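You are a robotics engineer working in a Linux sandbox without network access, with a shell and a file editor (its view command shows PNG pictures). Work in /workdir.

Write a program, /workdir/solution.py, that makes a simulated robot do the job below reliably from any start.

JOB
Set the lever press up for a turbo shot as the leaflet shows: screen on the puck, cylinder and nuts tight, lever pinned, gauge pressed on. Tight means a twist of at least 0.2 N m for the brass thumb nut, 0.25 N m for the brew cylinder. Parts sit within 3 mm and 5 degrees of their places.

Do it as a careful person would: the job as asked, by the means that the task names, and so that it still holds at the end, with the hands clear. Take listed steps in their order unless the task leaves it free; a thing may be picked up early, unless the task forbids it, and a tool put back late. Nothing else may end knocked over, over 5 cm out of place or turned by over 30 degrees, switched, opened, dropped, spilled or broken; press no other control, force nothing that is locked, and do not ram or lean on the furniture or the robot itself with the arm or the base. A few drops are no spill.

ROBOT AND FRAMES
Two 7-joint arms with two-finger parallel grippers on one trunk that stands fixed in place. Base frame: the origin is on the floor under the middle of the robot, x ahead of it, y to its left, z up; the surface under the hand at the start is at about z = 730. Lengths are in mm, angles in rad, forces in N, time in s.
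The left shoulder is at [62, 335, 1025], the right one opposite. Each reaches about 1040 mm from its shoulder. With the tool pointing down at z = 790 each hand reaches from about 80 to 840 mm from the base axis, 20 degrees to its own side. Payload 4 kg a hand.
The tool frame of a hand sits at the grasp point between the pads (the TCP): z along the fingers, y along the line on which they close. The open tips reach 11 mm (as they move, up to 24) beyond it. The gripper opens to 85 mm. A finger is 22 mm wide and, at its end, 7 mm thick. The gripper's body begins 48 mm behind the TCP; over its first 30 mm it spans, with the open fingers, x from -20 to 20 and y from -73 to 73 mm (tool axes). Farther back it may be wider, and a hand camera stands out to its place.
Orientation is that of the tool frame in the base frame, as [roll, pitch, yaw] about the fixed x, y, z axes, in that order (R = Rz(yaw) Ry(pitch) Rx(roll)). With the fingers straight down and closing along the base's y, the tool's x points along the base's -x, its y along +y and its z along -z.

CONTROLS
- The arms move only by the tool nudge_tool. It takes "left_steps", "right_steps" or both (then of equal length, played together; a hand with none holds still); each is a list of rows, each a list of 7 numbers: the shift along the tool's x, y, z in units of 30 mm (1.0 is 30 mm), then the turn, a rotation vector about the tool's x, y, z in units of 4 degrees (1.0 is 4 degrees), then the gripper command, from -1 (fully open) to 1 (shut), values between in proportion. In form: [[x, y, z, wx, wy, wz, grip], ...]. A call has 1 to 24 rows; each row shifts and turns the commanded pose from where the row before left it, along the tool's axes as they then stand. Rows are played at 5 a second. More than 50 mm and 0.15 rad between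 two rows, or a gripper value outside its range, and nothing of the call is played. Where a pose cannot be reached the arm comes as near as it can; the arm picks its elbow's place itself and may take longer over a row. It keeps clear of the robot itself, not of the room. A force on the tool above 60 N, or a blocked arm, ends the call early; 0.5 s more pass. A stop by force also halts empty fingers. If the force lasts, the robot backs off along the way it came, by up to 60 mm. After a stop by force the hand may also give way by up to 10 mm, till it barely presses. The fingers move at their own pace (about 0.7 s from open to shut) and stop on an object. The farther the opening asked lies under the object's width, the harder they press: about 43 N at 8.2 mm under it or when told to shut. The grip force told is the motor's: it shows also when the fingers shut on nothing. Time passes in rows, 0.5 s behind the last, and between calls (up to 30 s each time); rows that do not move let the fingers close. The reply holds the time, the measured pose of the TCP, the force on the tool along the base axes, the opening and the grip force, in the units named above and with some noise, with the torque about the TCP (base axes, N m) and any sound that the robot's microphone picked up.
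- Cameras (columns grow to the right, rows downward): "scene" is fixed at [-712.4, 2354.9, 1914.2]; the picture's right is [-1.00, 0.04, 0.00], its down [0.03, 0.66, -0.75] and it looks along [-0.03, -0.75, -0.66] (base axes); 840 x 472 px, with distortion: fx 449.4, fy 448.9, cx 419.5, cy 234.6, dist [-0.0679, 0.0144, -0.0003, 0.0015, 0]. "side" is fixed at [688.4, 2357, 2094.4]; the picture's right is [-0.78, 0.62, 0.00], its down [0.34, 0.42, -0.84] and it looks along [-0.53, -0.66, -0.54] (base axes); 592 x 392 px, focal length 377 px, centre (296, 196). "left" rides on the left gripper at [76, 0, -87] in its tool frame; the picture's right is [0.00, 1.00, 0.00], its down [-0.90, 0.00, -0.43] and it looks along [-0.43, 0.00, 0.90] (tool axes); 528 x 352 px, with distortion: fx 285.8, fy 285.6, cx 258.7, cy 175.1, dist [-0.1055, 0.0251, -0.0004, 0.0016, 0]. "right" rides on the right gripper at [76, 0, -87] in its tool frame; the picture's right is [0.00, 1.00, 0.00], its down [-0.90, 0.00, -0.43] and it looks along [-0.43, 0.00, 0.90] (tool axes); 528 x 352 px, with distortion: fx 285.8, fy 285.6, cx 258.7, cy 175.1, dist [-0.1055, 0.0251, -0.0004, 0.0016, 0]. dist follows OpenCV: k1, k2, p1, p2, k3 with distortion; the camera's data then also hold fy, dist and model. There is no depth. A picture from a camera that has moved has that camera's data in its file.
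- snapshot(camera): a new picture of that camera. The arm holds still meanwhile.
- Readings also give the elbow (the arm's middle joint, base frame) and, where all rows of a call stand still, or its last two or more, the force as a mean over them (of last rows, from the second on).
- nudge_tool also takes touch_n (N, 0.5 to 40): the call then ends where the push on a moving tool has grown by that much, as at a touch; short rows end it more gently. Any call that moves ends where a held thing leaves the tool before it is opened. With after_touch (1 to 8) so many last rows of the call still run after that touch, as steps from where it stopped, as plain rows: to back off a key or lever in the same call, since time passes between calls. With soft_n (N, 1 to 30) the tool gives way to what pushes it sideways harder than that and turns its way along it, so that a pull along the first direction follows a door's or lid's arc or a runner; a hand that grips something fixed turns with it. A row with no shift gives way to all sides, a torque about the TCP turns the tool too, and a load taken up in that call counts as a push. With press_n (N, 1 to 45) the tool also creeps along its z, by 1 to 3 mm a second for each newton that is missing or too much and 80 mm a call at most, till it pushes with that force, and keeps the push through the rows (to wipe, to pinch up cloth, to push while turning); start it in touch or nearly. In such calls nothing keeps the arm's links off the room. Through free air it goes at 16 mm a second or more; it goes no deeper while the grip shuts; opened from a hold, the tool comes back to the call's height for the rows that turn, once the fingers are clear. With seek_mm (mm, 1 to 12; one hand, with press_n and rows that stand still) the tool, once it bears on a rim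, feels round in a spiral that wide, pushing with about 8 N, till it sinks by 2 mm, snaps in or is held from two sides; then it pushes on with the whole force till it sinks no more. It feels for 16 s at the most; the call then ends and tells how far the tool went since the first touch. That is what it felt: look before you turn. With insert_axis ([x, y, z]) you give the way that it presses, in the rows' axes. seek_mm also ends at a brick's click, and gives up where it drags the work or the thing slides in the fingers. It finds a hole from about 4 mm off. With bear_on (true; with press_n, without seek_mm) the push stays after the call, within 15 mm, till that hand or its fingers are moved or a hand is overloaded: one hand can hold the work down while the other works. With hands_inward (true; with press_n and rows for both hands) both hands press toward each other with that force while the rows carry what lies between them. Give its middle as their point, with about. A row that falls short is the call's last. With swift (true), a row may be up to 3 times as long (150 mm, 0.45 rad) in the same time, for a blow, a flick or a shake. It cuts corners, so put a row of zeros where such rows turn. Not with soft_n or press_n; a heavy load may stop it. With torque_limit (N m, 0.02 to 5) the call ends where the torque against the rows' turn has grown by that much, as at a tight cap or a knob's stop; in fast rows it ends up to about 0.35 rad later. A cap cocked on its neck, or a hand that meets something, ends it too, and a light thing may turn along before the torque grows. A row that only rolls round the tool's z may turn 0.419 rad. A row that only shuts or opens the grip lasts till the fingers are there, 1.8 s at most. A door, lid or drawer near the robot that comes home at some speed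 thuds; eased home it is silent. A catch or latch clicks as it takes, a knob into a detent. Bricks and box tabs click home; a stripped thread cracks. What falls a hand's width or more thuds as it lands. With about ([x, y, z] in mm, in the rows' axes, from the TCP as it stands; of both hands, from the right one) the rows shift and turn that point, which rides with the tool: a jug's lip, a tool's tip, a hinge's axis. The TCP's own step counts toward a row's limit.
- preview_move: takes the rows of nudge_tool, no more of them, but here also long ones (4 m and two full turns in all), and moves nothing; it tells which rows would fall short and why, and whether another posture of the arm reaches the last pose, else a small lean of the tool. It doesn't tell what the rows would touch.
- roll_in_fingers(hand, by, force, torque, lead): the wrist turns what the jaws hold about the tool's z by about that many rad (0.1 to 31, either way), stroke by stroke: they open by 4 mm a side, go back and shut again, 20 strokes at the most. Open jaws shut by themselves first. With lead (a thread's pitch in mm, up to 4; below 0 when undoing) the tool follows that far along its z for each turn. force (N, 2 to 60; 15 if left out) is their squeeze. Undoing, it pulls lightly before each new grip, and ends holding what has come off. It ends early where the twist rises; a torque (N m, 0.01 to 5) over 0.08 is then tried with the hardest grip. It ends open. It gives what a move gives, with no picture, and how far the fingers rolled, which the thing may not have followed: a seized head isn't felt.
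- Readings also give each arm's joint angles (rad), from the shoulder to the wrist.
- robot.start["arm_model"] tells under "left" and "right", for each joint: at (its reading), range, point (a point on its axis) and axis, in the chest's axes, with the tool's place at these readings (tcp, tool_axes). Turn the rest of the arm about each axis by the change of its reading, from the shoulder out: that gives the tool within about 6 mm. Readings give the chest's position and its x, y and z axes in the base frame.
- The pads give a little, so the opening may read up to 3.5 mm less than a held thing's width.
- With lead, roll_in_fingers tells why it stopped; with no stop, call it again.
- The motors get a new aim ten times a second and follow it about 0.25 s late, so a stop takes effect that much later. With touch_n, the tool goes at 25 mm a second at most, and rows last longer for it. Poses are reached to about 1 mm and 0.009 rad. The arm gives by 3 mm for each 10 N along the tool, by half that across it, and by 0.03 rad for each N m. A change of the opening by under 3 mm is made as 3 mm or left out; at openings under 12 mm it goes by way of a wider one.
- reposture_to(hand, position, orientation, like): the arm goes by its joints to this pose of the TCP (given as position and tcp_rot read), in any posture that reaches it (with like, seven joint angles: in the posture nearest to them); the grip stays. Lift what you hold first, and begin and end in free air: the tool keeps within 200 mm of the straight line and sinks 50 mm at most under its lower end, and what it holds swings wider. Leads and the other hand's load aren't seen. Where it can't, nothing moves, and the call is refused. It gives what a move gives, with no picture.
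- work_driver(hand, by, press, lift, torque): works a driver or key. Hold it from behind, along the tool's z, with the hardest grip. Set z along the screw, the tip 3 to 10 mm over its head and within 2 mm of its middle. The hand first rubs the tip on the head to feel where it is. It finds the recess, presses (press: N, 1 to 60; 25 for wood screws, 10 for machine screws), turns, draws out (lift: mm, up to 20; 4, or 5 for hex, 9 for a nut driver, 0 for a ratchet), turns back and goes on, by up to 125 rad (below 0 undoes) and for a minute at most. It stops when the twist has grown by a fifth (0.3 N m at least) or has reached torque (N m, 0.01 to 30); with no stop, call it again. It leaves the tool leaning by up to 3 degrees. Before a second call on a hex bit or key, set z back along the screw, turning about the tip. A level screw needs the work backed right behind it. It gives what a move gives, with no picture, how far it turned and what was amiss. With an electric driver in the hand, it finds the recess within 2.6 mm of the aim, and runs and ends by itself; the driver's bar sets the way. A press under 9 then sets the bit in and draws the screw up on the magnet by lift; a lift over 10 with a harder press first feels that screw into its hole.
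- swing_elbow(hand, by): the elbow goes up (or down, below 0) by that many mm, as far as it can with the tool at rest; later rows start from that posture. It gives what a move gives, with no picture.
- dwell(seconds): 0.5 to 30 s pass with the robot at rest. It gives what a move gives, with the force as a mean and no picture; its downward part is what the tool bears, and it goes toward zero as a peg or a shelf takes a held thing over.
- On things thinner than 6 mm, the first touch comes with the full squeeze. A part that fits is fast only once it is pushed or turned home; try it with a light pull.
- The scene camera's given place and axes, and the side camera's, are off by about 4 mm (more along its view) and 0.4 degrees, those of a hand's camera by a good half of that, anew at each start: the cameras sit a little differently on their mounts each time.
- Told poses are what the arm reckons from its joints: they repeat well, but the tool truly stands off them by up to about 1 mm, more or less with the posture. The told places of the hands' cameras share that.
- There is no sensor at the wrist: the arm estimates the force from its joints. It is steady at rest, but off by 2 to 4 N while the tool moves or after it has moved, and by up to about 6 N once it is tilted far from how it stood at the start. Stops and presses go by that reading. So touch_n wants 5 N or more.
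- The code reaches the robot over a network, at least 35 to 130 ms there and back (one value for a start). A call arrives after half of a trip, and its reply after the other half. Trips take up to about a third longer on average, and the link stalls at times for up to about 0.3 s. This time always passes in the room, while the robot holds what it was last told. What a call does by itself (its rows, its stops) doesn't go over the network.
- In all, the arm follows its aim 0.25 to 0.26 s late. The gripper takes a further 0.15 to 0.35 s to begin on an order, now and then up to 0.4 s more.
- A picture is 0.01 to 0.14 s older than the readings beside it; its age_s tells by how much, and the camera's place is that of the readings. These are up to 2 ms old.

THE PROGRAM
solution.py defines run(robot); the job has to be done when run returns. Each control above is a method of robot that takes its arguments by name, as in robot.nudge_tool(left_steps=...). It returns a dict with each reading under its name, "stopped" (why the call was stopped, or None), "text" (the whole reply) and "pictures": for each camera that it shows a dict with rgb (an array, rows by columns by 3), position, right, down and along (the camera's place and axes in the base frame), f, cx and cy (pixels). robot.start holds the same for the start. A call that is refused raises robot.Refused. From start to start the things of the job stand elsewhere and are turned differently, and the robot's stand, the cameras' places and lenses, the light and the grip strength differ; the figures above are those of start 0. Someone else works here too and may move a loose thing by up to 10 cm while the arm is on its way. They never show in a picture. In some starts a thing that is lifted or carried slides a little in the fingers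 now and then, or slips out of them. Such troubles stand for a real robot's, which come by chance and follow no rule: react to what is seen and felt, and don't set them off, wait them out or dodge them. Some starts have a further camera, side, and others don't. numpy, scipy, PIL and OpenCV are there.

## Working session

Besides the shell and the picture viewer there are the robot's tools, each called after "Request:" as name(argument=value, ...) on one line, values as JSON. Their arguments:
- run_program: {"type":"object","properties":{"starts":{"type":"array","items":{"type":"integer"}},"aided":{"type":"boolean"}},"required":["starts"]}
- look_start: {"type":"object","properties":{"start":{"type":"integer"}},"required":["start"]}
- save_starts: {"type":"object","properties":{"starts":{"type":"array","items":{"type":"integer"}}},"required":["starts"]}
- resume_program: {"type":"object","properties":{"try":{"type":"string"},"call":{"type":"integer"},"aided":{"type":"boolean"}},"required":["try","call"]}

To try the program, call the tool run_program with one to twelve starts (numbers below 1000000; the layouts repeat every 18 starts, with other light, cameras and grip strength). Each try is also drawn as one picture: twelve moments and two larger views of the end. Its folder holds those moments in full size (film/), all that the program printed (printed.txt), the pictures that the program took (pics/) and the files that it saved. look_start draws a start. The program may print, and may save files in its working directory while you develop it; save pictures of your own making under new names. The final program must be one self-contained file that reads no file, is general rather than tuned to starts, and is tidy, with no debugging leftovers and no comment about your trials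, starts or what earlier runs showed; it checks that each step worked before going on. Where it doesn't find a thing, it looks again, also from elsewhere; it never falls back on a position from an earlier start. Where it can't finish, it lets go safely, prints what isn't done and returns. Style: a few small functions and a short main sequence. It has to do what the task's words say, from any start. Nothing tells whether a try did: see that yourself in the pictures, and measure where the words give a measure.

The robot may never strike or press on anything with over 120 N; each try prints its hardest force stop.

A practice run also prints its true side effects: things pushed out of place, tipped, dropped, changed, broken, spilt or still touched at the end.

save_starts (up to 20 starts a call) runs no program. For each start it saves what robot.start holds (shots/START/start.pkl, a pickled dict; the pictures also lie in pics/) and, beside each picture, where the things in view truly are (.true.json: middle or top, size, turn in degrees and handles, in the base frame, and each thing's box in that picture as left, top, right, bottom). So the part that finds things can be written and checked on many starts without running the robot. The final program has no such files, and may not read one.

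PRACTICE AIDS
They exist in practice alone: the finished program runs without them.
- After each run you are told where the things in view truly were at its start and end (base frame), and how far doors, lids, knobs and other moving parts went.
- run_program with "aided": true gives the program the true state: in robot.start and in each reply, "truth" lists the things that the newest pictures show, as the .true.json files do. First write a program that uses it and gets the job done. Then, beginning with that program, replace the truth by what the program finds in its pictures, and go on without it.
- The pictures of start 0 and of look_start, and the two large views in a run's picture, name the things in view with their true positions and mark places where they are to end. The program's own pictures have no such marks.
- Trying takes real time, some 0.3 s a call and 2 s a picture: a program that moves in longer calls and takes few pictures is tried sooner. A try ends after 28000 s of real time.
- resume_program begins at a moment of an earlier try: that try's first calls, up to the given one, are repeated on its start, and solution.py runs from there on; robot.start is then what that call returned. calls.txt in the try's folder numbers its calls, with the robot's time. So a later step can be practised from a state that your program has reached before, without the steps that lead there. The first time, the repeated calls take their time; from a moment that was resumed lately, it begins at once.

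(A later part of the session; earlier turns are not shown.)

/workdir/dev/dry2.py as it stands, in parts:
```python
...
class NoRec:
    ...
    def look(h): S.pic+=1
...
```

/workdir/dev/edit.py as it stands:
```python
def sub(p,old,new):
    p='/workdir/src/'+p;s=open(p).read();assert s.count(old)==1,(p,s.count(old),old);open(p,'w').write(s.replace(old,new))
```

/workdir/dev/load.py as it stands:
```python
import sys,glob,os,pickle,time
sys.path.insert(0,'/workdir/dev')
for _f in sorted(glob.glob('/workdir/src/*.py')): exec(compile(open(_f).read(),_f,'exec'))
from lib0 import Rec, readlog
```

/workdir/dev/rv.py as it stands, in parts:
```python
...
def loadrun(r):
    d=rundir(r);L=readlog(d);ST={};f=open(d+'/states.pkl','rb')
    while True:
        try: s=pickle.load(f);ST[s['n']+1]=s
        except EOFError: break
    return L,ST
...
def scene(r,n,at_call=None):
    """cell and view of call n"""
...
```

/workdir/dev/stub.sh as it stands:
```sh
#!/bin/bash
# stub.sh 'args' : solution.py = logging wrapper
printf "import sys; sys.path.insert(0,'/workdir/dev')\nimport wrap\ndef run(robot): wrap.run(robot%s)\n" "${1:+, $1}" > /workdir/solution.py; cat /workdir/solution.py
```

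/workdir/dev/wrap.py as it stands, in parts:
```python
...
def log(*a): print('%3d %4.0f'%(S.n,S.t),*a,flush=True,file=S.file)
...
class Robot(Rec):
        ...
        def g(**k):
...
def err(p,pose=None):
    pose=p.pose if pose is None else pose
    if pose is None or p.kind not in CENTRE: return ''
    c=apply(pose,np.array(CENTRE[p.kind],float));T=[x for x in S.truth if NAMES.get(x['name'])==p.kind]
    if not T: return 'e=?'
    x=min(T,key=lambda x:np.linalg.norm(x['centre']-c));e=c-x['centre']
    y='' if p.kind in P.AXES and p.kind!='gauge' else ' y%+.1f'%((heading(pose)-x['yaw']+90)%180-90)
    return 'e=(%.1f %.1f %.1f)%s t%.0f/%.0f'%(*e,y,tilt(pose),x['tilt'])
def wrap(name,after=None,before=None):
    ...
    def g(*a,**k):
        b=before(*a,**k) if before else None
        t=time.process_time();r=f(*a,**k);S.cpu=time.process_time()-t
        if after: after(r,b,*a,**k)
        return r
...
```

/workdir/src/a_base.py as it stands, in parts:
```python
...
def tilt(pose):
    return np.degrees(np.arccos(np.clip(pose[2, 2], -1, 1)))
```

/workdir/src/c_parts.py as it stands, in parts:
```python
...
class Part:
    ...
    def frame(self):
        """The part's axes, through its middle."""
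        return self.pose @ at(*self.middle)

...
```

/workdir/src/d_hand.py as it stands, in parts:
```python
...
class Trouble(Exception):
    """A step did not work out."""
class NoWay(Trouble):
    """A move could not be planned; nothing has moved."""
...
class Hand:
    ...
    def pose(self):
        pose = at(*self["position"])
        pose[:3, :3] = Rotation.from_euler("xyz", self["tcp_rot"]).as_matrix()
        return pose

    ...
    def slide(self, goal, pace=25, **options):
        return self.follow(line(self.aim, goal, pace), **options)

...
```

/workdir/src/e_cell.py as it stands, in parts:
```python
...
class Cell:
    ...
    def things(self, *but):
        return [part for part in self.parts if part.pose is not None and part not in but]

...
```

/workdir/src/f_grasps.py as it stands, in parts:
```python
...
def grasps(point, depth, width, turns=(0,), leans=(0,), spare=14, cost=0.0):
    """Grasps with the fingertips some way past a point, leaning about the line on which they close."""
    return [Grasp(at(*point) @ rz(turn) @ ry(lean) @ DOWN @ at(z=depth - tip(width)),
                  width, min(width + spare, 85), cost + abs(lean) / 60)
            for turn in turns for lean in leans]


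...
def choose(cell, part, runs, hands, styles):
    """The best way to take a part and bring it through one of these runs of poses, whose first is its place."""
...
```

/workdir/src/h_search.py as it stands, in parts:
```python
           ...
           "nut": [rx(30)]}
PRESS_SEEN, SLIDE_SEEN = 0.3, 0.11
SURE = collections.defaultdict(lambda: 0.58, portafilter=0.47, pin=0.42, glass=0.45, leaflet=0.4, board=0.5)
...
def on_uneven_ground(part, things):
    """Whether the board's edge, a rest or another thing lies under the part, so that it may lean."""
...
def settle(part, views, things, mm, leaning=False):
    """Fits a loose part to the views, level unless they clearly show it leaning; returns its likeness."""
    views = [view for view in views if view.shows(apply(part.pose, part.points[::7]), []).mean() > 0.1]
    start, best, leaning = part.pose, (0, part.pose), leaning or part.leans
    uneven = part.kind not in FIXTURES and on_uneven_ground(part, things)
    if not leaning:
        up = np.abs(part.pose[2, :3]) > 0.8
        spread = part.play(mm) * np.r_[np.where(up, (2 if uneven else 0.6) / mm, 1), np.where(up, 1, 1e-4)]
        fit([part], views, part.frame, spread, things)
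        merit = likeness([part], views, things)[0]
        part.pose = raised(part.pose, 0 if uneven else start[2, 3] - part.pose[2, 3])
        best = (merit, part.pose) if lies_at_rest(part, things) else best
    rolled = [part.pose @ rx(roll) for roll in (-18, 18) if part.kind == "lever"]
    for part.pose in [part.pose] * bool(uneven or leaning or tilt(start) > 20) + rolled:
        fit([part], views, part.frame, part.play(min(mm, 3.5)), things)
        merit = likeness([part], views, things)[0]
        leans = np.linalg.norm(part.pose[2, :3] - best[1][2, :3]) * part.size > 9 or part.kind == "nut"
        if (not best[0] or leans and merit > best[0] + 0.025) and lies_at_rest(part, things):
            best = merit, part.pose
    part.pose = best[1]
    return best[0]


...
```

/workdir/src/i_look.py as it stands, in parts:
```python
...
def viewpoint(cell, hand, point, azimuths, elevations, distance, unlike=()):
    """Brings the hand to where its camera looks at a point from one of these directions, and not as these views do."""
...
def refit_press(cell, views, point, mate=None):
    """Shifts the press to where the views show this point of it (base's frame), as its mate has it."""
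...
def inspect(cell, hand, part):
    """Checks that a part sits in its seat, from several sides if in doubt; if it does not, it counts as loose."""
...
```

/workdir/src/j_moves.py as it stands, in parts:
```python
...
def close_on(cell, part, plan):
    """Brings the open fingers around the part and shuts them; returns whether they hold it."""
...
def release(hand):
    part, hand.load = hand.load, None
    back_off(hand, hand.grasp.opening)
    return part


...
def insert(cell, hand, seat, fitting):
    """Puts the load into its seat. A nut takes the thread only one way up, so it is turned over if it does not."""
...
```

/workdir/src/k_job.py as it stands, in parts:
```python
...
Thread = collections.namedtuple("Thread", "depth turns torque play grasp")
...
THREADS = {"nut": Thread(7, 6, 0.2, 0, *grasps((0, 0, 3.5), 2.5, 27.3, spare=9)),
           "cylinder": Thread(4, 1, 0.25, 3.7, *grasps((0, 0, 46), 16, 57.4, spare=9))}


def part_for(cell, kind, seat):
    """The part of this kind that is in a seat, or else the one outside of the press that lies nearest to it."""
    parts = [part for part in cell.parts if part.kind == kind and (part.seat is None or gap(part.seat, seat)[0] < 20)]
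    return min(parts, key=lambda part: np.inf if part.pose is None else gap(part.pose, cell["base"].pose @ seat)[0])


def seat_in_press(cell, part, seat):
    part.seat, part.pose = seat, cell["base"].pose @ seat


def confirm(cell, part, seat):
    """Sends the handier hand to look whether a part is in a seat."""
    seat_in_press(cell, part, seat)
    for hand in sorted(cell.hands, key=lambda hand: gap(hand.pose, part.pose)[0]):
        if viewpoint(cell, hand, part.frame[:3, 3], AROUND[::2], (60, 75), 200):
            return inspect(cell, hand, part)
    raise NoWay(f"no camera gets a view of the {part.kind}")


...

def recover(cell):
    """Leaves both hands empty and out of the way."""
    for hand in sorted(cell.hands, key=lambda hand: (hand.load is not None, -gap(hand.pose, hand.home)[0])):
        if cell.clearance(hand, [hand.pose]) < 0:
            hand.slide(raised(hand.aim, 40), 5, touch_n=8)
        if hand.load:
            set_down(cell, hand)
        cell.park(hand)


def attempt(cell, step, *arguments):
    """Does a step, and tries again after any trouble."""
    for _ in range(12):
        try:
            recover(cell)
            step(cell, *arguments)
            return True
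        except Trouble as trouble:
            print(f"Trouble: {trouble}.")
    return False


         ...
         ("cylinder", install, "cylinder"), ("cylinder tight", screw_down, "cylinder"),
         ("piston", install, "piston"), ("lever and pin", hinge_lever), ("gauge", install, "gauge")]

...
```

```bash
cd /workdir && ls runs | tail -12; grep -n -A14 "install glass" runs/049_start82/log.txt | head -40; cat dev/ends.py; cat dev/dry2.py; cat dev/par.sh
```

```text
046_start75
047_start75
048_start75
049_start104
049_start106
049_start117
049_start73
049_start78
049_start82
049_start93
049_start97
050_start104
13: 46  126 ===== 2 install glass pics 16 cpu 57
14- 50  134 plan glass left cost 0.05 lean 0 cpu 0.0
15- 54  140 examine glass m=0.45 d=2.6/0.0 e=(-2.5 -1.9 -1.1) t4/0
16- 58  148 took w=54.8
17- 60  152 load m=0.31 d= [ 0.  -0.2 -0.1] [ 0.1  0.4 -0. ] e=(-1.9 1.1 -1.5) t0/3
18- 60  152 press True m=0.63 d= [-0.5 -0.8  0. ] -0.3 base e=(-1.2 -1.5 -0.5) y+0.1 t0/0 cpu 0.1
19- 62  157 advance left=-0.4 xyz [ 0.5 -0.1 -0.4] F [-1. -1.  2.]
20- 65  159 press True m=0.57 d= [ 0.2 -0.1  0. ] -0.0 base e=(-1.0 -1.6 -0.5) y+0.1 t0/0 cpu 0.3
21- 65  159 misfit glass 2.0mm 2.1deg m=0.30 [ 2.  -0.4  0.1] seat e=(-2.5 0.5 0.0) t0/0
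22- 65  159 ===== 3 install pillar -100 pics 20 cpu 59
23- 66  163 plan pillar left cost 0.12 lean 0 cpu 0.1
24- 70  170 examine pillar m=0.76 d=0.1/0.0 e=(0.1 -0.2 0.0) t0/0
25- 74  177 took w=22.0
26- 76  182 load m=0.58 d= [-0.3 -0.1  0.1] [ 0.1 -0.4  0. ] e=(-0.3 -0.4 -0.2) t0/0
27- 76  182 press True m=0.65 d= [0.6 0.4 0. ] 0.4 base e=(-0.4 -1.2 -0.5) y+0.5 t0/0 cpu 0.2
"""python3 dev/ends.py RUN.. : last true offsets of parts in the press frame (aided runs), and when the glass moved"""
import sys; sys.path.insert(0,'/workdir/dev')
from data import *
for d in sorted(sum((glob.glob(f'/workdir/runs/{r}*') for r in sys.argv[1:]),[])):
    L=readlog(d);hist={}
    for n,(name,k,x) in enumerate(L):
        T={t['name']:t for t in x.get('truth') or []}
        if name=='snapshot' and 'press base' in T:
            b=T['press base'];B=at(*b['centre'][:2],740)@rz(b['yaw'])@at(0,8.5)
            for nm in('shot glass','slim scale','press lever','red press bridge'):
                if nm in T:
                    p=apply(inv(B),np.array(T[nm]['centre'],float))
                    if np.hypot(p[0],p[1])<60 and abs(p[2]-{'shot glass':70,'slim scale':31,'press lever':239,'red press bridge':191}[nm])<3: hist.setdefault(nm,[]).append((n,p))
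    f=lambda nm,i:'(%4.1f %4.1f)'%tuple(hist[nm][i][1][:2]) if nm in hist else '-'
    print(d.split('/')[-1].ljust(13),'glass',f('shot glass',0),'->',f('shot glass',-1),'scale',f('slim scale',0),'->',f('slim scale',-1),'bridge',f('red press bridge',-1),'lever',f('press lever',-1))
"""python3 dev/dry2.py starts... : plays the program on a perfect robot with vision stubbed, to find planning errors"""
import sys,os; sys.path.insert(0,'/workdir/dev')
import wrap
from wrap import P,np,pickle,at,S
from scipy.spatial.transform import Rotation
class Dry:
    Refused=KeyError
    def __init__(s,start): s.start=start; s.r=dict(start); s.r.update(stopped=None,text=''); s.r.pop('pictures'); s.r.pop('truth',0); s.turn=0
    def set(s,h,T): s.r[h+'_position']=T[:3,3].tolist();s.r[h+'_tcp_rot']=Rotation.from_matrix(T[:3,:3]).as_euler('xyz').tolist()
    def nudge_tool(s,**k):
        r=s.r=dict(s.r);r['stopped']=None;r.pop('heard',0)
        for h in('left','right'):
            if h+'_steps' not in k: continue
            T=at(*r[h+'_position']);T[:3,:3]=Rotation.from_euler('xyz',r[h+'_tcp_rot']).as_matrix();rows=k[h+'_steps']
            for w in rows:
                w=np.array(w);pure=np.abs(w[:5]).max()<1e-9
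                assert np.linalg.norm(w[:3])*30<=50 and np.radians(np.linalg.norm(w[3:6])*4)<=(.419 if pure else .15),w
                M=P.spun(np.radians(w[3:6]*4));M[:3,3]=w[:3]*30;T=T@M
            hand=S.cell and S.cell.hands[h=='right']
            if k.get('touch_n')==6 and hand.load and s.floor is not None and (over:=((T@hand.hold)[:3,3]-s.floor[0])@s.floor[1])>0: T=at(*-over*s.floor[1])@T;r['stopped']='as much as was asked'
            if 'insert_axis' in k and abs(T[2,:3]@k['insert_axis'])<.3: T=T@at(*np.array(k['insert_axis'])*24)
            s.set(h,T);r[h+'_opening']=max((1-w[6])*42.5,s.w[h] if w[6]>.99 else 0);r['t']+=.5+.2*len(rows)
            if 'torque_limit' in k:
                s.turn+=1
                if s.turn%2==0: r['stopped']='torque grew'
            r[h+'_ft_torque']=[0,0,.6*(w[6]>.99 and len(rows)==1)*1.5]
            if 'press_n' in k: r['heard']='snap'
        return r
    def reposture_to(s,hand,position,orientation,like):
        s.r=dict(s.r);s.r[hand+'_position']=position;s.r[hand+'_tcp_rot']=orientation;s.r[hand+'_joint angles']=like;return s.r
    def dwell(s,**k): return s.r
class NoRec:
    def __init__(s,r): s._r=r;s.start=r.start;s.Refused=r.Refused
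wrap.Rec.__init__=NoRec.__init__;wrap.Rec.__getattr__=lambda s,n:getattr(s._r,n)
def stub(n):
    def find(scan,parts,things):
        F=pickle.load(open(f'/tmp/found{n}.pkl','rb'))
        for p,(k,pose) in zip(S.cell.parts,F):
            if p.pose is None: p.pose=pose
    P.find=find;P.Scan=lambda *a:None;P.calibrate=lambda *a:None
    def look(h): S.pic+=1
    P.look=look;P.settle=lambda *a:setattr(S,'merit',1) or 1;P.read_needle=P.refit_load=P.refit_lever=lambda *a:None;P.refit_press=lambda *a:True;P.hinge_offset=lambda c,v:(c['base'].pose@P.HINGE,at());P.misfit=lambda c,p,v:(1,0,0,p.pose)
take,tighten,descend=P.take,P.tighten,P.advance
def take2(cell,part,plan): D.w[plan.hand.side]=plan.grasp.width;return take(cell,part,plan)
def tighten2(cell,part,th): D.w=dict(left=th.grasp.width,right=th.grasp.width);return tighten(cell,part,th)
def descend2(hand,place,entry,way=P.DOWNWARD,*a,**k): D.floor=(place[:3,3],way);return descend(hand,place,entry,way,*a,**k)
P.take,P.tighten,P.advance=take2,tighten2,descend2
way0=P.Cell.way
def way(cell,hand,goal,pace):
    t=P.time.process_time()
    try:
        r=way0(cell,hand,goal,pace);t=P.time.process_time()-t;S.wt=getattr(S,'wt',0)+t
        if t>1.5 or len(r)>70: print('   way %.1fs %d rows'%(t,len(r)),hand.aim[:3,3].round(),goal[:3,3].round())
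        return r
    except P.NoWay as e:
        import traceback,collections
        why=collections.Counter()
        rooms=[cell.clearance(hand,[p]) for p in (hand.aim,goal)]
        print('   NOWAY in',[f.name for f in traceback.extract_stack()[-6:-1]],hand.side,hand.load and hand.load.kind,'rooms',np.round(rooms,1))
        for p in(hand.aim,goal): print('     ',p[:3,3].round(),'z',p[:3,2].round(2),'x',p[:3,0].round(2),'ease %.2f'%hand.ease(p),hand.posture(p)[0].round(),hand.posture(p)[1].round(2))
        pickle.dump((wrap.state(cell),dict(hand.reading),[h.reading for h in cell.hands],hand.side,goal),open(f'/tmp/noway{S.start}.pkl','wb'))
        if os.environ.get('STOP'): raise SystemError
        raise
P.Cell.way=way
os.makedirs('/tmp/dry',exist_ok=True);os.chdir('/tmp/dry')
full=os.environ.get('V');log0=wrap.log
wrap.log=lambda *a: log0(*a) if full or a[0] in('plan','set down','hinge','improvise') else None
for n in map(int,sys.argv[1:]):
    print('#### start',n);S.n=S.pic=S.step=0;S.cell=None;S.start=n;stub(n);D=Dry(pickle.load(open(f'/workdir/shots/{n}/start.pkl','rb')));D.w={};D.floor=None
    with P.contextlib.suppress(SystemError): wrap.run(D)
    print('calls',S.n,'t',round(S.t),'pics',S.pic,'way cpu %.0f'%S.wt);S.wt=0
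#!/bin/bash
# par.sh script args... : splits the args over two processes
export OPENBLAS_NUM_THREADS=1; ulimit -v 1900000; s=$1; shift; a=("$@"); n=$(( (${#a[@]}+1)/2 ))
timeout 570 python3 $s "${a[@]:0:$n}" > /tmp/o1 2>&1 &
timeout 570 python3 $s "${a[@]:$n}" > /tmp/o2 2>&1; wait; cat /tmp/o1 /tmp/o2
```

```bash
cd /workdir && cat dev/rv.py dev/rv2.py dev/data.py dev/edit.py | head -120
```

```text
"""python3 dev/rv.py RUN call[:kinds][:zoom] ... -> v/a.png ; pictures of a wrapped run with the state (before that look) drawn in"""
import sys; sys.path.insert(0,'/workdir/dev')
from data import *
import wrap
def rundir(r): return glob.glob(f'/workdir/runs/{r}*')[0] if not r.startswith('/') else r
@functools.lru_cache(1)
def loadrun(r):
    d=rundir(r);L=readlog(d);ST={};f=open(d+'/states.pkl','rb')
    while True:
        try: s=pickle.load(f);ST[s['n']+1]=s
        except EOFError: break
    return L,ST
AM=pickle.load(open('/workdir/shots/71/start.pkl','rb'))['arm_model']
@functools.cache
def woods(r):
    import load
    H,V=getviews(rundir(r));shots.cache_clear();f=load.fit;load.fit=lambda *a:0
    for h in H.values(): load.calibrate(h,V[:12])
    load.fit=f;return [H['left'].wood,H['right'].wood]
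def scene(r,n,at_call=None):
    """cell and view of call n"""
    L,ST=loadrun(r);last=next(x for name,k,x in L[n::-1] if 'left_position' in x)
    class R: start=dict(last,arm_model=AM)
    c=Cell(R);st=ST[at_call or n]
    for p,(k,pose,seat,ls) in zip(c.parts,st['parts']): p.pose,p.seat,p.last_seen=pose,seat,ls
    for h,m,(l,hold,g,w) in zip(c.hands,st['mounts'],st['hands']): h.mount=m;h.load=None if l is None else c.parts[l];h.hold=hold;h.grasp=g and Grasp(*g);h.width=w
    for h,w in zip(c.hands,st.get('woods') or woods(r)): h.wood=w
    side=L[n][1]['camera'];h=c.hands[side=='right'];v=View(h,L[n][2]['pictures'][side]);v.name=str(n);v.truth=L[n][2].get('truth')
    return c,v
if __name__=='__main__':
    ims=[]
    for a in sys.argv[2:]:
        n,kinds,z=(a.split(':')+['',''])[:3];c,v=scene(sys.argv[1],int(n));T=c.things()
        ps=[p for p in T if p.kind in kinds.split(',')] if kinds else [p for p in T if p.kind not in('board','leaflet')]
        if z:
            uv=v.project(apply(ps[0].pose,ps[0].middle));r=int(z);box=(uv[0]-r,uv[1]-r*2/3,uv[0]+r,uv[1]+r*2/3)
        else: box=(0,0,528,352)
        ims.append(draw(v,ps if kinds!='-' else [],T,size=750,box=box))
    cv2.imwrite('/workdir/v/a.png',tile(ims,2 if len(ims)>1 else 1))
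"""like rv.py for several runs: RUN/call:kinds:zoom"""
import sys; sys.path.insert(0,'/workdir/dev')
from rv import *
ims=[]
for a in sys.argv[1:]:
    r,a=a.split('/');n,kinds,z=(a.split(':')+['',''])[:3];c,v=scene(r,int(n));T=c.things()
    ps=[p for p in T if p.kind in kinds.split(',')] if kinds else [p for p in T if p.kind not in('board','leaflet')]
    if z:
        uv=v.project(apply(ps[0].pose,ps[0].middle));r=int(z);box=(uv[0]-r,uv[1]-r*2/3,uv[0]+r,uv[1]+r*2/3)
    else: box=(0,0,528,352)
    ims.append(draw(v,ps,T,size=750 if len(sys.argv)<6 else 500,box=box))
cv2.imwrite('/workdir/v/a.png',tile(ims,1 if len(ims)==1 else 2 if len(ims)<5 else 3))
import sys; sys.path.insert(0,'/workdir/dev')
from load import *
import json
SURVEYS={int(d.split('start')[1]):d for d in glob.glob('/workdir/runs/02[89]_*')+glob.glob('/workdir/runs/030_*')}
SURVEYS=dict(sorted(SURVEYS.items()))
def toolpose(r,h):
    T=at(*r[h+'_position']); T[:3,:3]=Rotation.from_euler('xyz',r[h+'_tcp_rot']).as_matrix(); return T
@functools.cache
def shots(run):
    """(index, side, picture, last reading, truth)"""
    out=[]
    for i,(n,k,r) in enumerate(readlog(run)):
        if n=='snapshot':
            if k['camera'] in('left','right'): out.append((i,k['camera'],r['pictures'][k['camera']],last,r.get('truth')))
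        elif 'left_position' in r: last=r
    return out
def tile(ims,cols):
    h=max(i.shape[0] for i in ims);w=max(i.shape[1] for i in ims)
    W=np.zeros((h*((len(ims)+cols-1)//cols),w*cols,3),np.uint8)
    for i,im in enumerate(ims): W[i//cols*h:i//cols*h+im.shape[0],i%cols*w:i%cols*w+im.shape[1]]=im
    return W
from aid import NAMES,CENTRE,truth_pose
class FH:
    """stand-in hand for stored pictures"""
    def __init__(s,side): s.side=side; s.mount=MOUNT.copy(); s.load=None
    def __getitem__(s,n): return np.array(s.reading[s.side+'_'+n])
    @property
    def pose(s): return toolpose(s.reading,s.side)
def getviews(run,hands=None):
    H=hands or {h:FH(h) for h in('left','right')};V=[]
    for i,h,p,r,t in shots(run):
        H[h].reading=r;v=View(H[h],p);v.name=str(i);v.truth=t;v.reading=r
        C=at(*p['position']);C[:3,:3]=np.array([p['right'],p['down'],p['along']]).T;u,_,vt=np.linalg.svd(C[:3,:3]);C[:3,:3]=u@vt;v.told=C
        V.append(v)
    return H,V
def truths(V):
    T={}
    for v in V:
        for x in v.truth:
            if x['name'] in NAMES: T[(x['name'],tuple(x['centre']))]=x
    return list(T.values())
def draw(v,parts,things=(),size=380,box=None,gamma=1):
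    pts,n=v.outline(parts,[*parts,*things]) if parts else (np.zeros((0,3)),0)
    if not len(pts) and box is None: return np.zeros((size,size,3),np.uint8)
    uv=v.project(pts)
    lo,hi=(uv.min(0)-8,uv.max(0)+8) if box is None else (np.array(box[:2]),np.array(box[2:]))
    sc=size/(hi-lo).max();c=(lo+hi)/2;wh=(size,size) if box is None else tuple(((hi-lo)*sc).astype(int))
    A=np.array([[sc,0,wh[0]/2-sc*c[0]],[0,sc,wh[1]/2-sc*c[1]]])
    im=cv2.warpAffine((255*(v.picture['rgb'][:,:,::-1]/255.)**gamma).astype(np.uint8),A,wh,flags=cv2.INTER_CUBIC)
    for p in uv: cv2.circle(im,tuple(int(a*16) for a in A@[*p,1]),12,(0,255,0),-1,cv2.LINE_AA,4)
    cv2.putText(im,v.name,(3,14),0,.5,(0,255,255),1)
    return im

import load
def calibrate(H,V):
    for h in H.values(): load.calibrate(h,V)
def alltruth(s,V=()):
    T={}
    for f in glob.glob(f'/workdir/shots/{s}/pics/*.true.json'):
        for x in json.load(open(f))['things']: T[(x['name'],tuple(x['centre']))]=x
    for v in V:
        for x in v.truth or []:
            if not any(k[0]==x['name'] and np.abs(np.array(k[1])-x['centre']).max()<4 for k in T): T[(x['name'],tuple(x['centre']))]=x
    return list(T.values())
def ortho(v,T,xs,ys,z,sc):
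    X,Y=np.meshgrid(np.arange(*xs,1/sc),np.arange(ys[1],ys[0],-1/sc));P=apply(T,np.dstack([X,Y,0*X+z]));uv=v.project(P)
    ok=v.shows(P.reshape(-1,3),[]).reshape(X.shape);return sample(v.picture['rgb'][:,:,::-1].copy(),uv),ok,np.linalg.norm(P-v.camera[:3,3],axis=2)
def sub(p,old,new):
    p='/workdir/src/'+p;s=open(p).read();assert s.count(old)==1,(p,s.count(old),old);open(p,'w').write(s.replace(old,new))
```

```bash
cd /workdir && cat > /tmp/g82.py <<'E'
import sys; sys.path.insert(0,'/workdir/dev')
from rv import *
import load as P
r='049_start82'
L,ST=loadrun(r)
ns=[i for i,(n,k,x) in enumerate(L) if n=='snapshot' and 48<i<58]; print(ns)
vs=[scene(r,n)[1] for n in ns]; c,_=scene(r,ns[0]); g=c['glass']; start=g.pose.copy(); T=c.things(g)
tr=[t for t in vs[-1].truth if 'glass' in t['name']][0]; print(tr['centre'],tr['tilt'], 'start',start[:3,3],tilt(start),g.size,P.on_uneven_ground(g,T))
m=P.settle(g,vs,T,2.5); print(m,g.frame[:3,3]-tr['centre'],tilt(g.pose))
g.pose=P.at(*start[:3,3]); m=P.settle(g,vs,T,2.5); print(m,g.frame[:3,3]-tr['centre'],tilt(g.pose))
E
ulimit -v 3000000; timeout 300 python3 /tmp/g82.py; grep -h "examine glass" runs/04[2-9]*/log.txt
```

```text
[52, 54]
[316.0, 299.0, 771.0] 0 start [312.75 297.59 737.02] 3.685412917341146 109.22468024525189 True
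0.44971749623002294 [-2.49 -1.89 -1.25] 3.6854124980791245
0.4710876049294614 [-0.78 -1.05 -1.84] 0.0
 54  139 examine glass m=0.48 d=0.2/0.0 e=(0.5 0.2 0.0) t0/0
 51  129 examine glass m=0.49 d=1.7/0.0 e=(-2.5 -0.5 -0.3) t3/0
 52  133 examine glass m=0.45 d=1.2/0.0 e=(0.3 0.2 0.0) t0/0
 72  180 examine glass m=0.40 d=1.5/0.0 e=(0.5 -1.0 0.4) t2/0
 54  145 examine glass m=0.48 d=1.6/0.0 e=(-0.3 0.1 0.0) t0/0
 51  135 examine glass m=0.52 d=2.1/0.0 e=(0.0 0.9 0.0) t0/0
 52  129 examine glass m=0.50 d=1.4/0.0 e=(-0.2 -0.1 0.0) t0/0
 55  139 examine glass m=0.50 d=0.6/0.0 e=(-0.6 -0.2 -0.0) t1/0
 54  150 examine glass m=0.54 d=1.1/0.0 e=(-0.1 0.4 0.0) t0/0
 53  150 examine glass m=0.46 d=1.5/0.0 e=(0.5 0.3 0.0) t0/0
 54  152 examine glass m=0.51 d=0.5/0.0 e=(-0.9 0.7 0.0) t0/0
100  279 examine glass m=0.50 d=1.8/0.0 e=(0.9 -0.3 0.9) t0/0
 51  137 examine glass m=0.46 d=1.5/0.0 e=(-0.7 0.8 0.0) t0/0
 52  130 examine glass m=0.48 d=2.1/0.0 e=(0.3 0.0 0.0) t0/0
 51  140 examine glass m=0.50 d=1.4/0.0 e=(0.1 0.9 0.0) t0/0
 54  141 examine glass m=0.46 d=1.1/0.0 e=(0.2 -0.5 0.0) t0/0
 51  123 examine glass m=0.50 d=1.1/0.0 e=(0.0 1.0 0.0) t0/0
 52  137 examine glass m=0.51 d=1.0/0.0 e=(-0.5 0.5 0.4) t0/0
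 57  152 examine glass m=0.49 d=1.8/0.0 e=(0.8 0.2 0.0) t0/0
 52  137 examine glass m=0.51 d=3.8/0.0 e=(0.1 0.7 2.0) t0/0
 51  134 examine glass m=0.51 d=0.6/0.0 e=(-0.4 1.1 0.0) t0/0
 54  140 examine glass m=0.45 d=2.6/0.0 e=(-2.5 -1.9 -1.1) t4/0
 54  142 examine glass m=0.52 d=1.9/0.0 e=(0.1 0.2 -3.1) t2/0
 51  136 examine glass m=0.49 d=1.3/0.0 e=(0.6 0.1 0.2) t0/0
```

```bash
cd /workdir && python3 - <<'E'
import sys; sys.path.insert(0,'/workdir/dev')
from edit import sub
sub('h_search.py','''PRESS_SEEN, SLIDE_SEEN''','''LEAST_LEAN = collections.defaultdict(lambda: 9, nut=0, glass=20)
PRESS_SEEN, SLIDE_SEEN''')
sub('h_search.py','''    start, best, leaning = part.pose, (0, part.pose), leaning or part.leans
''','''    if part.kind == "glass" and tilt(part.pose) < 10:
        part.pose = at(*part.pose[:3, 3])
    start, best, leaning = part.pose, (0, part.pose), leaning or part.leans
''')
sub('h_search.py','''* part.size > 9 or part.kind == "nut"''','''* part.size >= LEAST_LEAN[part.kind]''')
sub('k_job.py','''        except Trouble as trouble:
            print(f"Trouble: {trouble}.")''','''        except Exception as trouble:
            print(f"{type(trouble).__name__}: {trouble}.")''')
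E
ulimit -v 3000000; timeout 300 python3 /tmp/g82.py; sed -n 1,200p runs/050_start104/log.txt | tail -30; python3 dev/ends.py 049 050
```

```text
[52, 54]
[316.0, 299.0, 771.0] 0 start [312.75 297.59 737.02] 3.685412917341146 109.22468024525189 True
0.4710876049294614 [-0.78 -1.05 -1.84] 0.0
0.4710876049294614 [-0.78 -1.05 -1.84] 0.0
  0    0 ===== 18 install gauge pics 0 cpu 1
  1 1078 plan gauge right cost 0.29 lean 0 cpu 0.1
  5 1083 needle e=(-0.3 -0.8 1.2) y+1.9 t6/0
  5 1083 examine gauge m=0.61 d=0.7/5.0 e=(-0.3 -0.8 1.2) y+1.9 t6/0
  9 1091 took w=40.5
 11 1096 needle e=(0.5 -0.1 0.8) y+5.0 t0/6
 11 1096 load m=0.44 d= [ 0.5 -0.2 -0.1] [ 0.  -0.3 -3. ] e=(0.5 -0.1 0.8) y+5.0 t0/6
 11 1096 press True m=0.56 d= [-1.1  1.1  0. ] 0.1 piston e=(0.0 0.0 0.0) t0/0 cpu 0.6
 13 1100 advance left=6.4 xyz [ 0.1 -0.3  6.4] F [ 1. -1. -2.]
 14 1118 push 8 {'seek_mm': 4} moved [ 0.3  0.  -6.3]
 17 1121 misfit gauge 0.8mm 0.6deg m=0.65 [ 0.7 -0.1  0.1] seat e=(0.0 0.0 0.5) y+5.3 t0/0
 17 1121 needle e=(0.7 -0.1 0.6) y+0.3 t1/0
 24 1131 misfit gauge 0.6mm 0.9deg m=0.65 [ 0.5 -0.1  0.4] seat e=(0.0 0.0 0.5) y+0.3 t0/0
 24 1131 needle e=(0.5 -0.0 0.9) y+1.3 t1/0
 28 1138    HEARD snap
 28 1138 push 20 {} moved [ 0.3  0.1 -2.1]
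 31 1141 press True m=0.55 d= [ 0.5 -0.1  0. ] 0.1 base e=(-0.9 1.2 -0.5) y+0.5 t0/0 cpu 0.6
 31 1141 misfit gauge 0.5mm 1.1deg m=0.65 [ 0.2  0.1 -0.4] seat e=(0.5 -0.0 1.5) y+0.5 t0/0
 31 1141 ===== 19 recover pics 6 cpu 5
049_start104  glass (-0.1 -0.5) -> (-0.3 -0.5) scale (-1.9 -13.5) -> (-0.8 -13.5) bridge (-1.3 -0.5) lever (44.8 -0.9)
049_start106  glass (-1.1 -1.5) -> (-1.1 -1.5) scale ( 0.1 -12.5) -> ( 0.1 -12.5) bridge (-1.1 -0.5) lever (43.9  0.3)
049_start117  glass (-0.7 -0.5) -> (-0.7 -0.5) scale (-1.1 -12.5) -> (-1.2 -13.5) bridge (-0.7 -0.5) lever (45.3 -1.1)
049_start73   glass ( 0.0  0.5) -> ( 0.0 -0.5) scale ( 0.0 -12.5) -> ( 1.0 -12.5) bridge ( 1.0 -1.5) lever (46.0 -0.5)
049_start78   glass (-1.7 -0.4) -> (-1.7  0.6) scale (-1.2 -13.5) -> (-0.1 -12.5) bridge ( 0.3 -0.5) lever (45.3 -1.1)
049_start82   glass ( 0.8 -2.5) -> ( 1.5 -3.7) scale (-1.5 -13.3) -> (-1.5 -13.3) bridge (-0.8 -0.9) lever (44.8 -2.3)
049_start93   glass ( 0.9 -0.5) -> ( 0.9 -0.5) scale ( 0.1 -12.5) -> ( 0.1 -12.5) bridge (-0.1 -0.5) lever (44.9 -0.7)
049_start97   glass (-0.1 -0.5) -> (-0.1 -0.5) scale ( 0.1 -12.5) -> ( 0.1 -12.5) bridge (-0.1 -0.5) lever (44.9  0.3)
050_start104  glass (-0.3 -0.5) -> (-0.3 -0.5) scale (-0.8 -13.5) -> (-0.8 -13.5) bridge (-1.3 -0.5) lever (43.9 -5.0)
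```

```bash
cd /workdir && python3 - <<'E'
import sys; sys.path.insert(0,'/workdir/dev')
from edit import sub
sub('k_job.py','''def confirm(cell, part, seat):
    """Sends the handier hand to look whether a part is in a seat."""
    seat_in_press(cell, part, seat)
    for hand in sorted(cell.hands, key=lambda hand: gap(hand.pose, part.pose)[0]):
        if viewpoint(cell, hand, part.frame[:3, 3], AROUND[::2], (60, 75), 200):
            return inspect(cell, hand, part)
    raise NoWay(f"no camera gets a view of the {part.kind}")
''','''def watcher(cell, part):
    """Brings the handier hand to where its camera looks down on a part, and returns that hand."""
    for hand in sorted(cell.hands, key=lambda hand: gap(hand.pose, part.pose)[0]):
        if viewpoint(cell, hand, part.frame[:3, 3], AROUND[::2], (60, 75), 200):
            return hand
    raise NoWay(f"no camera gets a view of the {part.kind}")


def confirm(cell, part, seat):
    """Looks whether a part is in a seat."""
    seat_in_press(cell, part, seat)
    inspect(cell, watcher(cell, part), part)
''')
sub('k_job.py','''def recover(cell):''','''def straighten_lever(cell):
    """The lever has some play on its pin; if it has swung aside, the fingers centre its handle."""
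    lever = cell["lever"]
    views = [look(watcher(cell, lever))]
    refit_press(cell, views, HINGE[:3, 3])
    seated = lever.pose
    fit([lever], views, seated, [0.3, 0.3, 0.3, 0.1, 0.3, 2], cell.things(lever))
    aside, lever.pose = (inv(seated) @ lever.frame)[1, 3], seated
    plan = abs(aside) > 2 and choose(cell, lever, [[seated]], cell.hands, HANDLE_GRASPS)
    if plan and close_on(cell, lever, plan):
        release(plan.hand).pose = seated
        raise Trouble("the lever had swung aside")


def recover(cell):''')
sub('k_job.py','''("gauge", install, "gauge")]''','''("gauge", install, "gauge"),
         ("lever straight", straighten_lever)]''')
sub('k_job.py','''         "cylinder": Thread(4, 1''' if 0 else '''def part_for(''','''def part_for(''')
sub('k_job.py','''57.4, spare=9))}
''','''57.4, spare=9))}
HANDLE_GRASPS = grasps((160, 0, 0), 8, 21.8, ALONG, LEANS, spare=30)
''')
E
sed -n 80,140p dev/wrap.py
```

```text
    if S.dropping and S.dropping(part): S.drop=[plan.hand.side,int(S.random.integers(0,S.rows)),max(1-2*(plan.grasp.width+14)/85,-1)];log('DROP',part.kind,'at row',S.drop[1])
wrap('take',w_take)
def truth(kind): return [(*map(int,x['centre']),x['tilt']) for x in S.truth if NAMES.get(x['name'])==kind]
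def w_load(r,b,cell,hand,views):
    d=inv(b)@hand.hold@at(*hand.load.middle);m=hand.load.middle
    log('load m=%.2f'%P.likeness([hand.load],views,cell.things(hand.load))[0],'d=',((hand.hold@at(*m))[:3,3]-(b@at(*m))[:3,3]).round(1),np.degrees(P.rotvec(hand.hold@inv(b))).round(1),err(hand.load))
wrap('refit_load',w_load,lambda cell,hand,views:hand.hold)
def w_press(r,b,cell,views,point,mate=None):
    B=cell['base'];m=mate or B
    log('press',r,'m=%.2f'%P.likeness(cell.press(),views,cell.things(*cell.press()))[0],'d=',(B.pose-b)[:3,3].round(1),'%.1f'%((heading(B.pose)-heading(b)+180)%360-180),m.kind,err(m),'cpu %.1f'%S.cpu)
wrap('refit_press',w_press,lambda cell,*a,**k:cell['base'].pose)
def w_desc(r,b,hand,place,*a,**k): log('advance left=%.1f'%r,'xyz',(hand.load.pose-place)[:3,3].round(1),'F',hand['force'].round(0))
wrap('advance',w_desc)
wrap('hinge_offset',lambda r,b,cell,views:log('hinge off',r[1][:3,3].round(1),np.degrees(P.rotvec(r[1])).round(1),'m=%.2f'%P.likeness([cell['lever']],views,cell.things(cell['lever']))[0],err(cell['lever'])))
def w_ph(r,b,cell):
    (lr,),(h,),(g,)=r[0];(pr,),(o,),(pg,)=r[1];H=cell['base'].pose@P.HINGE
    log('hinge','lever',h.side,g.pose[:3,3].round(),g.pose[0,0].round(1),'pin cost',pg.cost,'lean %.0f'%tilt(pr[0]@pg.pose@P.DOWN),'room %.0f'%P.room_between(h,H@g.pose,o,pr[0]@pg.pose),'cpu %.1f'%S.cpu)
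wrap('plan_hinge',w_ph)
wrap('viewpoint',lambda r,b,cell,hand,*a:len(a)<5 and log('view',r,'el %.0f'%(tilt(hand.pose@hand.mount)-90)))
def w_misfit(r,b,cell,part,views,mm=0): log('misfit' if len(views)<2 else 'Off %d %s'%(len(views),mm),part.kind,'%.1fmm %.1fdeg m=%.2f'%(r[1],r[2],r[0]),((r[3]@at(*part.middle))-part.frame)[:3,3].round(1),'seat',err(part))
wrap('misfit',w_misfit)
wrap('twist',lambda r,b,hand,*a:log('twist',r,'T',hand['ft_torque'][2],'need %.2f'%a[-1]))
def w_roll(r,b,hand,deg,**k):
    if k: S.turned=getattr(S,'turned',0)+r[0]
    if r[1]: log('roll stop after %.0f of %.0f total %.0f'%(r[0],deg,S.turned),hand['force'].round(0));S.turned=0
wrap('roll',w_roll)
wrap("set_down",lambda r,b,cell,hand,*a:log("set down",b.kind,b.pose is not None and b.frame[:3,3].round(),"cpu %.0f"%S.cpu),lambda cell,hand,*a:hand.load)
wrap("improvise",lambda r,b,cell,part:log("improvise",part.kind,"tilt %.0f"%tilt(part.pose),r and (r.hand.side,round(r.cost,1),r.grasp.width,"lean %.0f->%.0f"%(tilt(r.taken@r.grasp.pose@P.DOWN),tilt(r.grasp.pose@P.DOWN))),"cpu %.0f"%S.cpu))
_press=P.Hand.press
def press(h,d,f,**k):
    a=h.pose;r=_press(h,d,f,**k);log('push',f,k,'moved',(h.pose-a)[:3,3].round(1));return r
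P.Hand.press=press
def run(robot,resume=None,until=None,drops=0,rows=14):
    if 'set' not in dir(type(robot)): S.file=open('log.txt','w')
    robot=Robot(robot);S.states=open('states.pkl','wb');S.random=np.random.default_rng(0 if resume else int(robot.start['pictures']['left']['rgb'].sum()));S.rows=rows
    seen=set()
    def dropping(part):
        new=part not in seen;seen.add(part);return new and S.random.random()<drops
    S.dropping=dropping
    if until: P.STEPS[:]=P.STEPS[:until]
    if not resume: return P.run(robot)
    d,k=resume;robot.start=dict(robot.start)
    robot.start['arm_model']=pickle.load(open('/workdir/shots/71/start.pkl','rb'))['arm_model']
    cell=P.Cell(robot);restore(cell,pickle.load(open(f'/workdir/runs/{d}/step{k:02d}.pkl','rb')));S.step=k
    for _,step,*a in P.STEPS[k:]:
        if not P.attempt(cell,step,*a): break
    P.attempt(cell,P.recover)
wrap('read_needle',lambda r,b,g,views:S.step>18 and log('needle',err(g)))
```

```bash
cd /workdir && bash dev/stub.sh 'resume=("049_start104",18)'
```

```text
import sys; sys.path.insert(0,'/workdir/dev')
import wrap
def run(robot): wrap.run(robot, resume=("049_start104",18))
```

Request:
resume_program(try="049_start104", call=470, aided=true)

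```text
start 104: the program ran to its end; ended at 1136 s after 34 calls; force stops 0; side effects: none; picture: runs/051_start104/film.png
truly, at the start (base frame, mm): press base middle [520.0, -91.0, 822.0], turned -91.0 degrees; slim scale middle [395.0, 0.0, 747.0], turned -160.0 degrees; shot glass middle [443.0, 206.0, 771.0], turned -57.0 degrees; walnut pillar middle [632.0, 281.0, 795.0], turned -91.0 degrees; walnut pillar middle [631.0, 219.0, 795.0], turned -91.0 degrees; red press bridge middle [540.0, 188.0, 805.0], turned -91.0 degrees; press portafilter middle [442.0, -265.0, 762.0], turned -91.0 degrees; tamped basket middle [369.0, -355.0, 752.0], turned -79.0 degrees; small puck screen middle [395.0, -451.0, 753.0], turned -91.0 degrees; press piston middle [497.0, -504.0, 783.0], turned 143.0 degrees; press lever middle [695.0, -373.0, 747.0], turned 176.0 degrees; hinge pin middle [698.0, -143.0, 738.0], turned -176.0 degrees; brass thumb nut middle [557.0, 336.0, 743.0], turned 143.0 degrees; brass thumb nut middle [630.0, 42.0, 747.0], turned -30.0 degrees; brew cylinder middle [497.0, -363.0, 768.0], turned -91.0 degrees; pressure gauge middle [596.0, -493.0, 751.0], turned -174.0 degrees
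truly, at the end (base frame, mm): press base middle [521.0, -91.0, 822.0], turned -92.0 degrees; slim scale middle [516.0, -90.0, 771.0], turned -92.0 degrees; shot glass middle [529.0, -91.0, 810.0], turned -88.0 degrees; walnut pillar middle [526.0, -190.0, 819.0], turned -138.0 degrees; walnut pillar middle [532.0, 10.0, 819.0], turned -78.0 degrees; red press bridge middle [529.0, -90.0, 931.0], turned -92.0 degrees; press portafilter middle [475.0, -89.0, 886.0], turned -91.0 degrees; press lever middle [528.0, -136.0, 979.0], turned -92.0 degrees; brass thumb nut middle [532.0, 9.0, 893.0], turned -79.0 degrees; brew cylinder middle [529.0, -91.0, 929.0], turned -56.0 degrees; pressure gauge middle [528.0, -90.0, 1002.0], turned -92.0 degrees; red towel middle [445.0, 500.0, 749.0], its own corners [[466.0, 523.0, 731.0], [509.0, 400.0, 732.0], [468.0, 393.0, 731.0], [345.0, 560.0, 731.0]], 32% lying open
```

```bash
cd /workdir; cat runs/051_start104/log.txt; cat runs/051_start104/printed.txt; python3 dev/ends.py 051
```

```text
  0    0 ===== 18 install gauge pics 0 cpu 0
  1 1078 plan gauge right cost 0.29 lean 0 cpu 0.1
  5 1083 needle e=(-0.3 -0.9 1.2) y+1.9 t6/0
  5 1083 examine gauge m=0.60 d=0.8/5.0 e=(-0.3 -0.9 1.2) y+1.9 t6/0
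  9 1091 took w=40.5
 11 1096 needle e=(0.9 0.8 1.1) y+5.3 t0/6
 11 1096 load m=0.45 d= [ 0.2 -0.1 -0.1] [ 0.  -0.2 -3. ] e=(0.9 0.8 1.1) y+5.3 t0/6
 11 1096 press True m=0.55 d= [-0.6  1.1  0. ] 0.1 piston e=(0.4 0.1 0.0) t0/0 cpu 0.6
 13 1101 advance left=1.9 xyz [ 0.8 -0.8  1.9] F [-0. -0.  1.]
 16 1104 misfit gauge 0.8mm 0.7deg m=0.64 [-0.1 -0.7  0.4] seat e=(0.4 1.1 0.5) y+5.4 t0/0
 16 1104 needle e=(0.3 0.4 0.9) y-0.6 t1/0
 23 1113 misfit gauge 0.4mm 0.9deg m=0.65 [-0.   0.2  0.4] seat e=(0.4 0.1 0.5) y+0.4 t0/0
 23 1113 needle e=(0.4 0.3 0.9) y-0.6 t1/0
 27 1120    HEARD snap
 27 1120 push 20 {} moved [ 0.4 -0.2 -2.2]
 30 1124 press True m=0.58 d= [0.1 0.1 0. ] -0.1 base e=(-0.9 1.4 -0.5) y+0.3 t0/0 cpu 0.6
 30 1124 misfit gauge 0.4mm 1.3deg m=0.64 [ 0.1  0.3 -0.2] seat e=(0.6 0.1 1.5) y+0.3 t0/0
 30 1124 ===== 19 straighten_lever pics 6 cpu 3
 32 1132 view True el 60
 33 1132 press True m=0.56 d= [-0.1 -0.2  0. ] -0.1 base e=(-1.0 1.2 -0.5) y+0.2 t0/0 cpu 0.7
 33 1132 ===== 20 recover pics 7 cpu 4
051_start104  glass (-0.3 -0.5) -> (-0.3 -0.5) scale (-0.8 -13.5) -> (-0.8 -13.5) bridge (-1.3 -0.5) lever (44.7  0.1)
```

```bash
cd /workdir && cat > solution.py <<'E'
import sys; sys.path.insert(0,'/workdir/dev')
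import wrap
from wrap import P,at,inv,log
def swing(cell,mm):
    lever=cell['lever'];seated=lever.pose
    plan=P.choose(cell,lever,[[seated]],cell.hands,P.HANDLE_GRASPS);log('plan',plan and (plan.hand.side,plan.cost))
    log('closed',P.close_on(cell,lever,plan))
    h=plan.hand;h.slide(seated@P.rz(mm/160*57.3)@inv(seated)@h.aim,3);log('F',h['force'])
    P.release(h).pose=seated
f=P.fit
def fit(parts,*a,**k):
    b=parts[0].pose;r=f(parts,*a,**k)
    if parts[0].kind=='lever' and len(parts)==1: log('lever fit',(inv(b)@parts[0].frame)[:3,3].round(1),wrap.err(parts[0]))
    return r
P.fit=fit
P.STEPS[18:]=[('a',swing,8),('b',P.straighten_lever),P.STEPS[18],('a',swing,-7),('b',P.straighten_lever)]
def run(robot): wrap.run(robot, resume=("049_start104",18))
E
```

```text
(no output)
```

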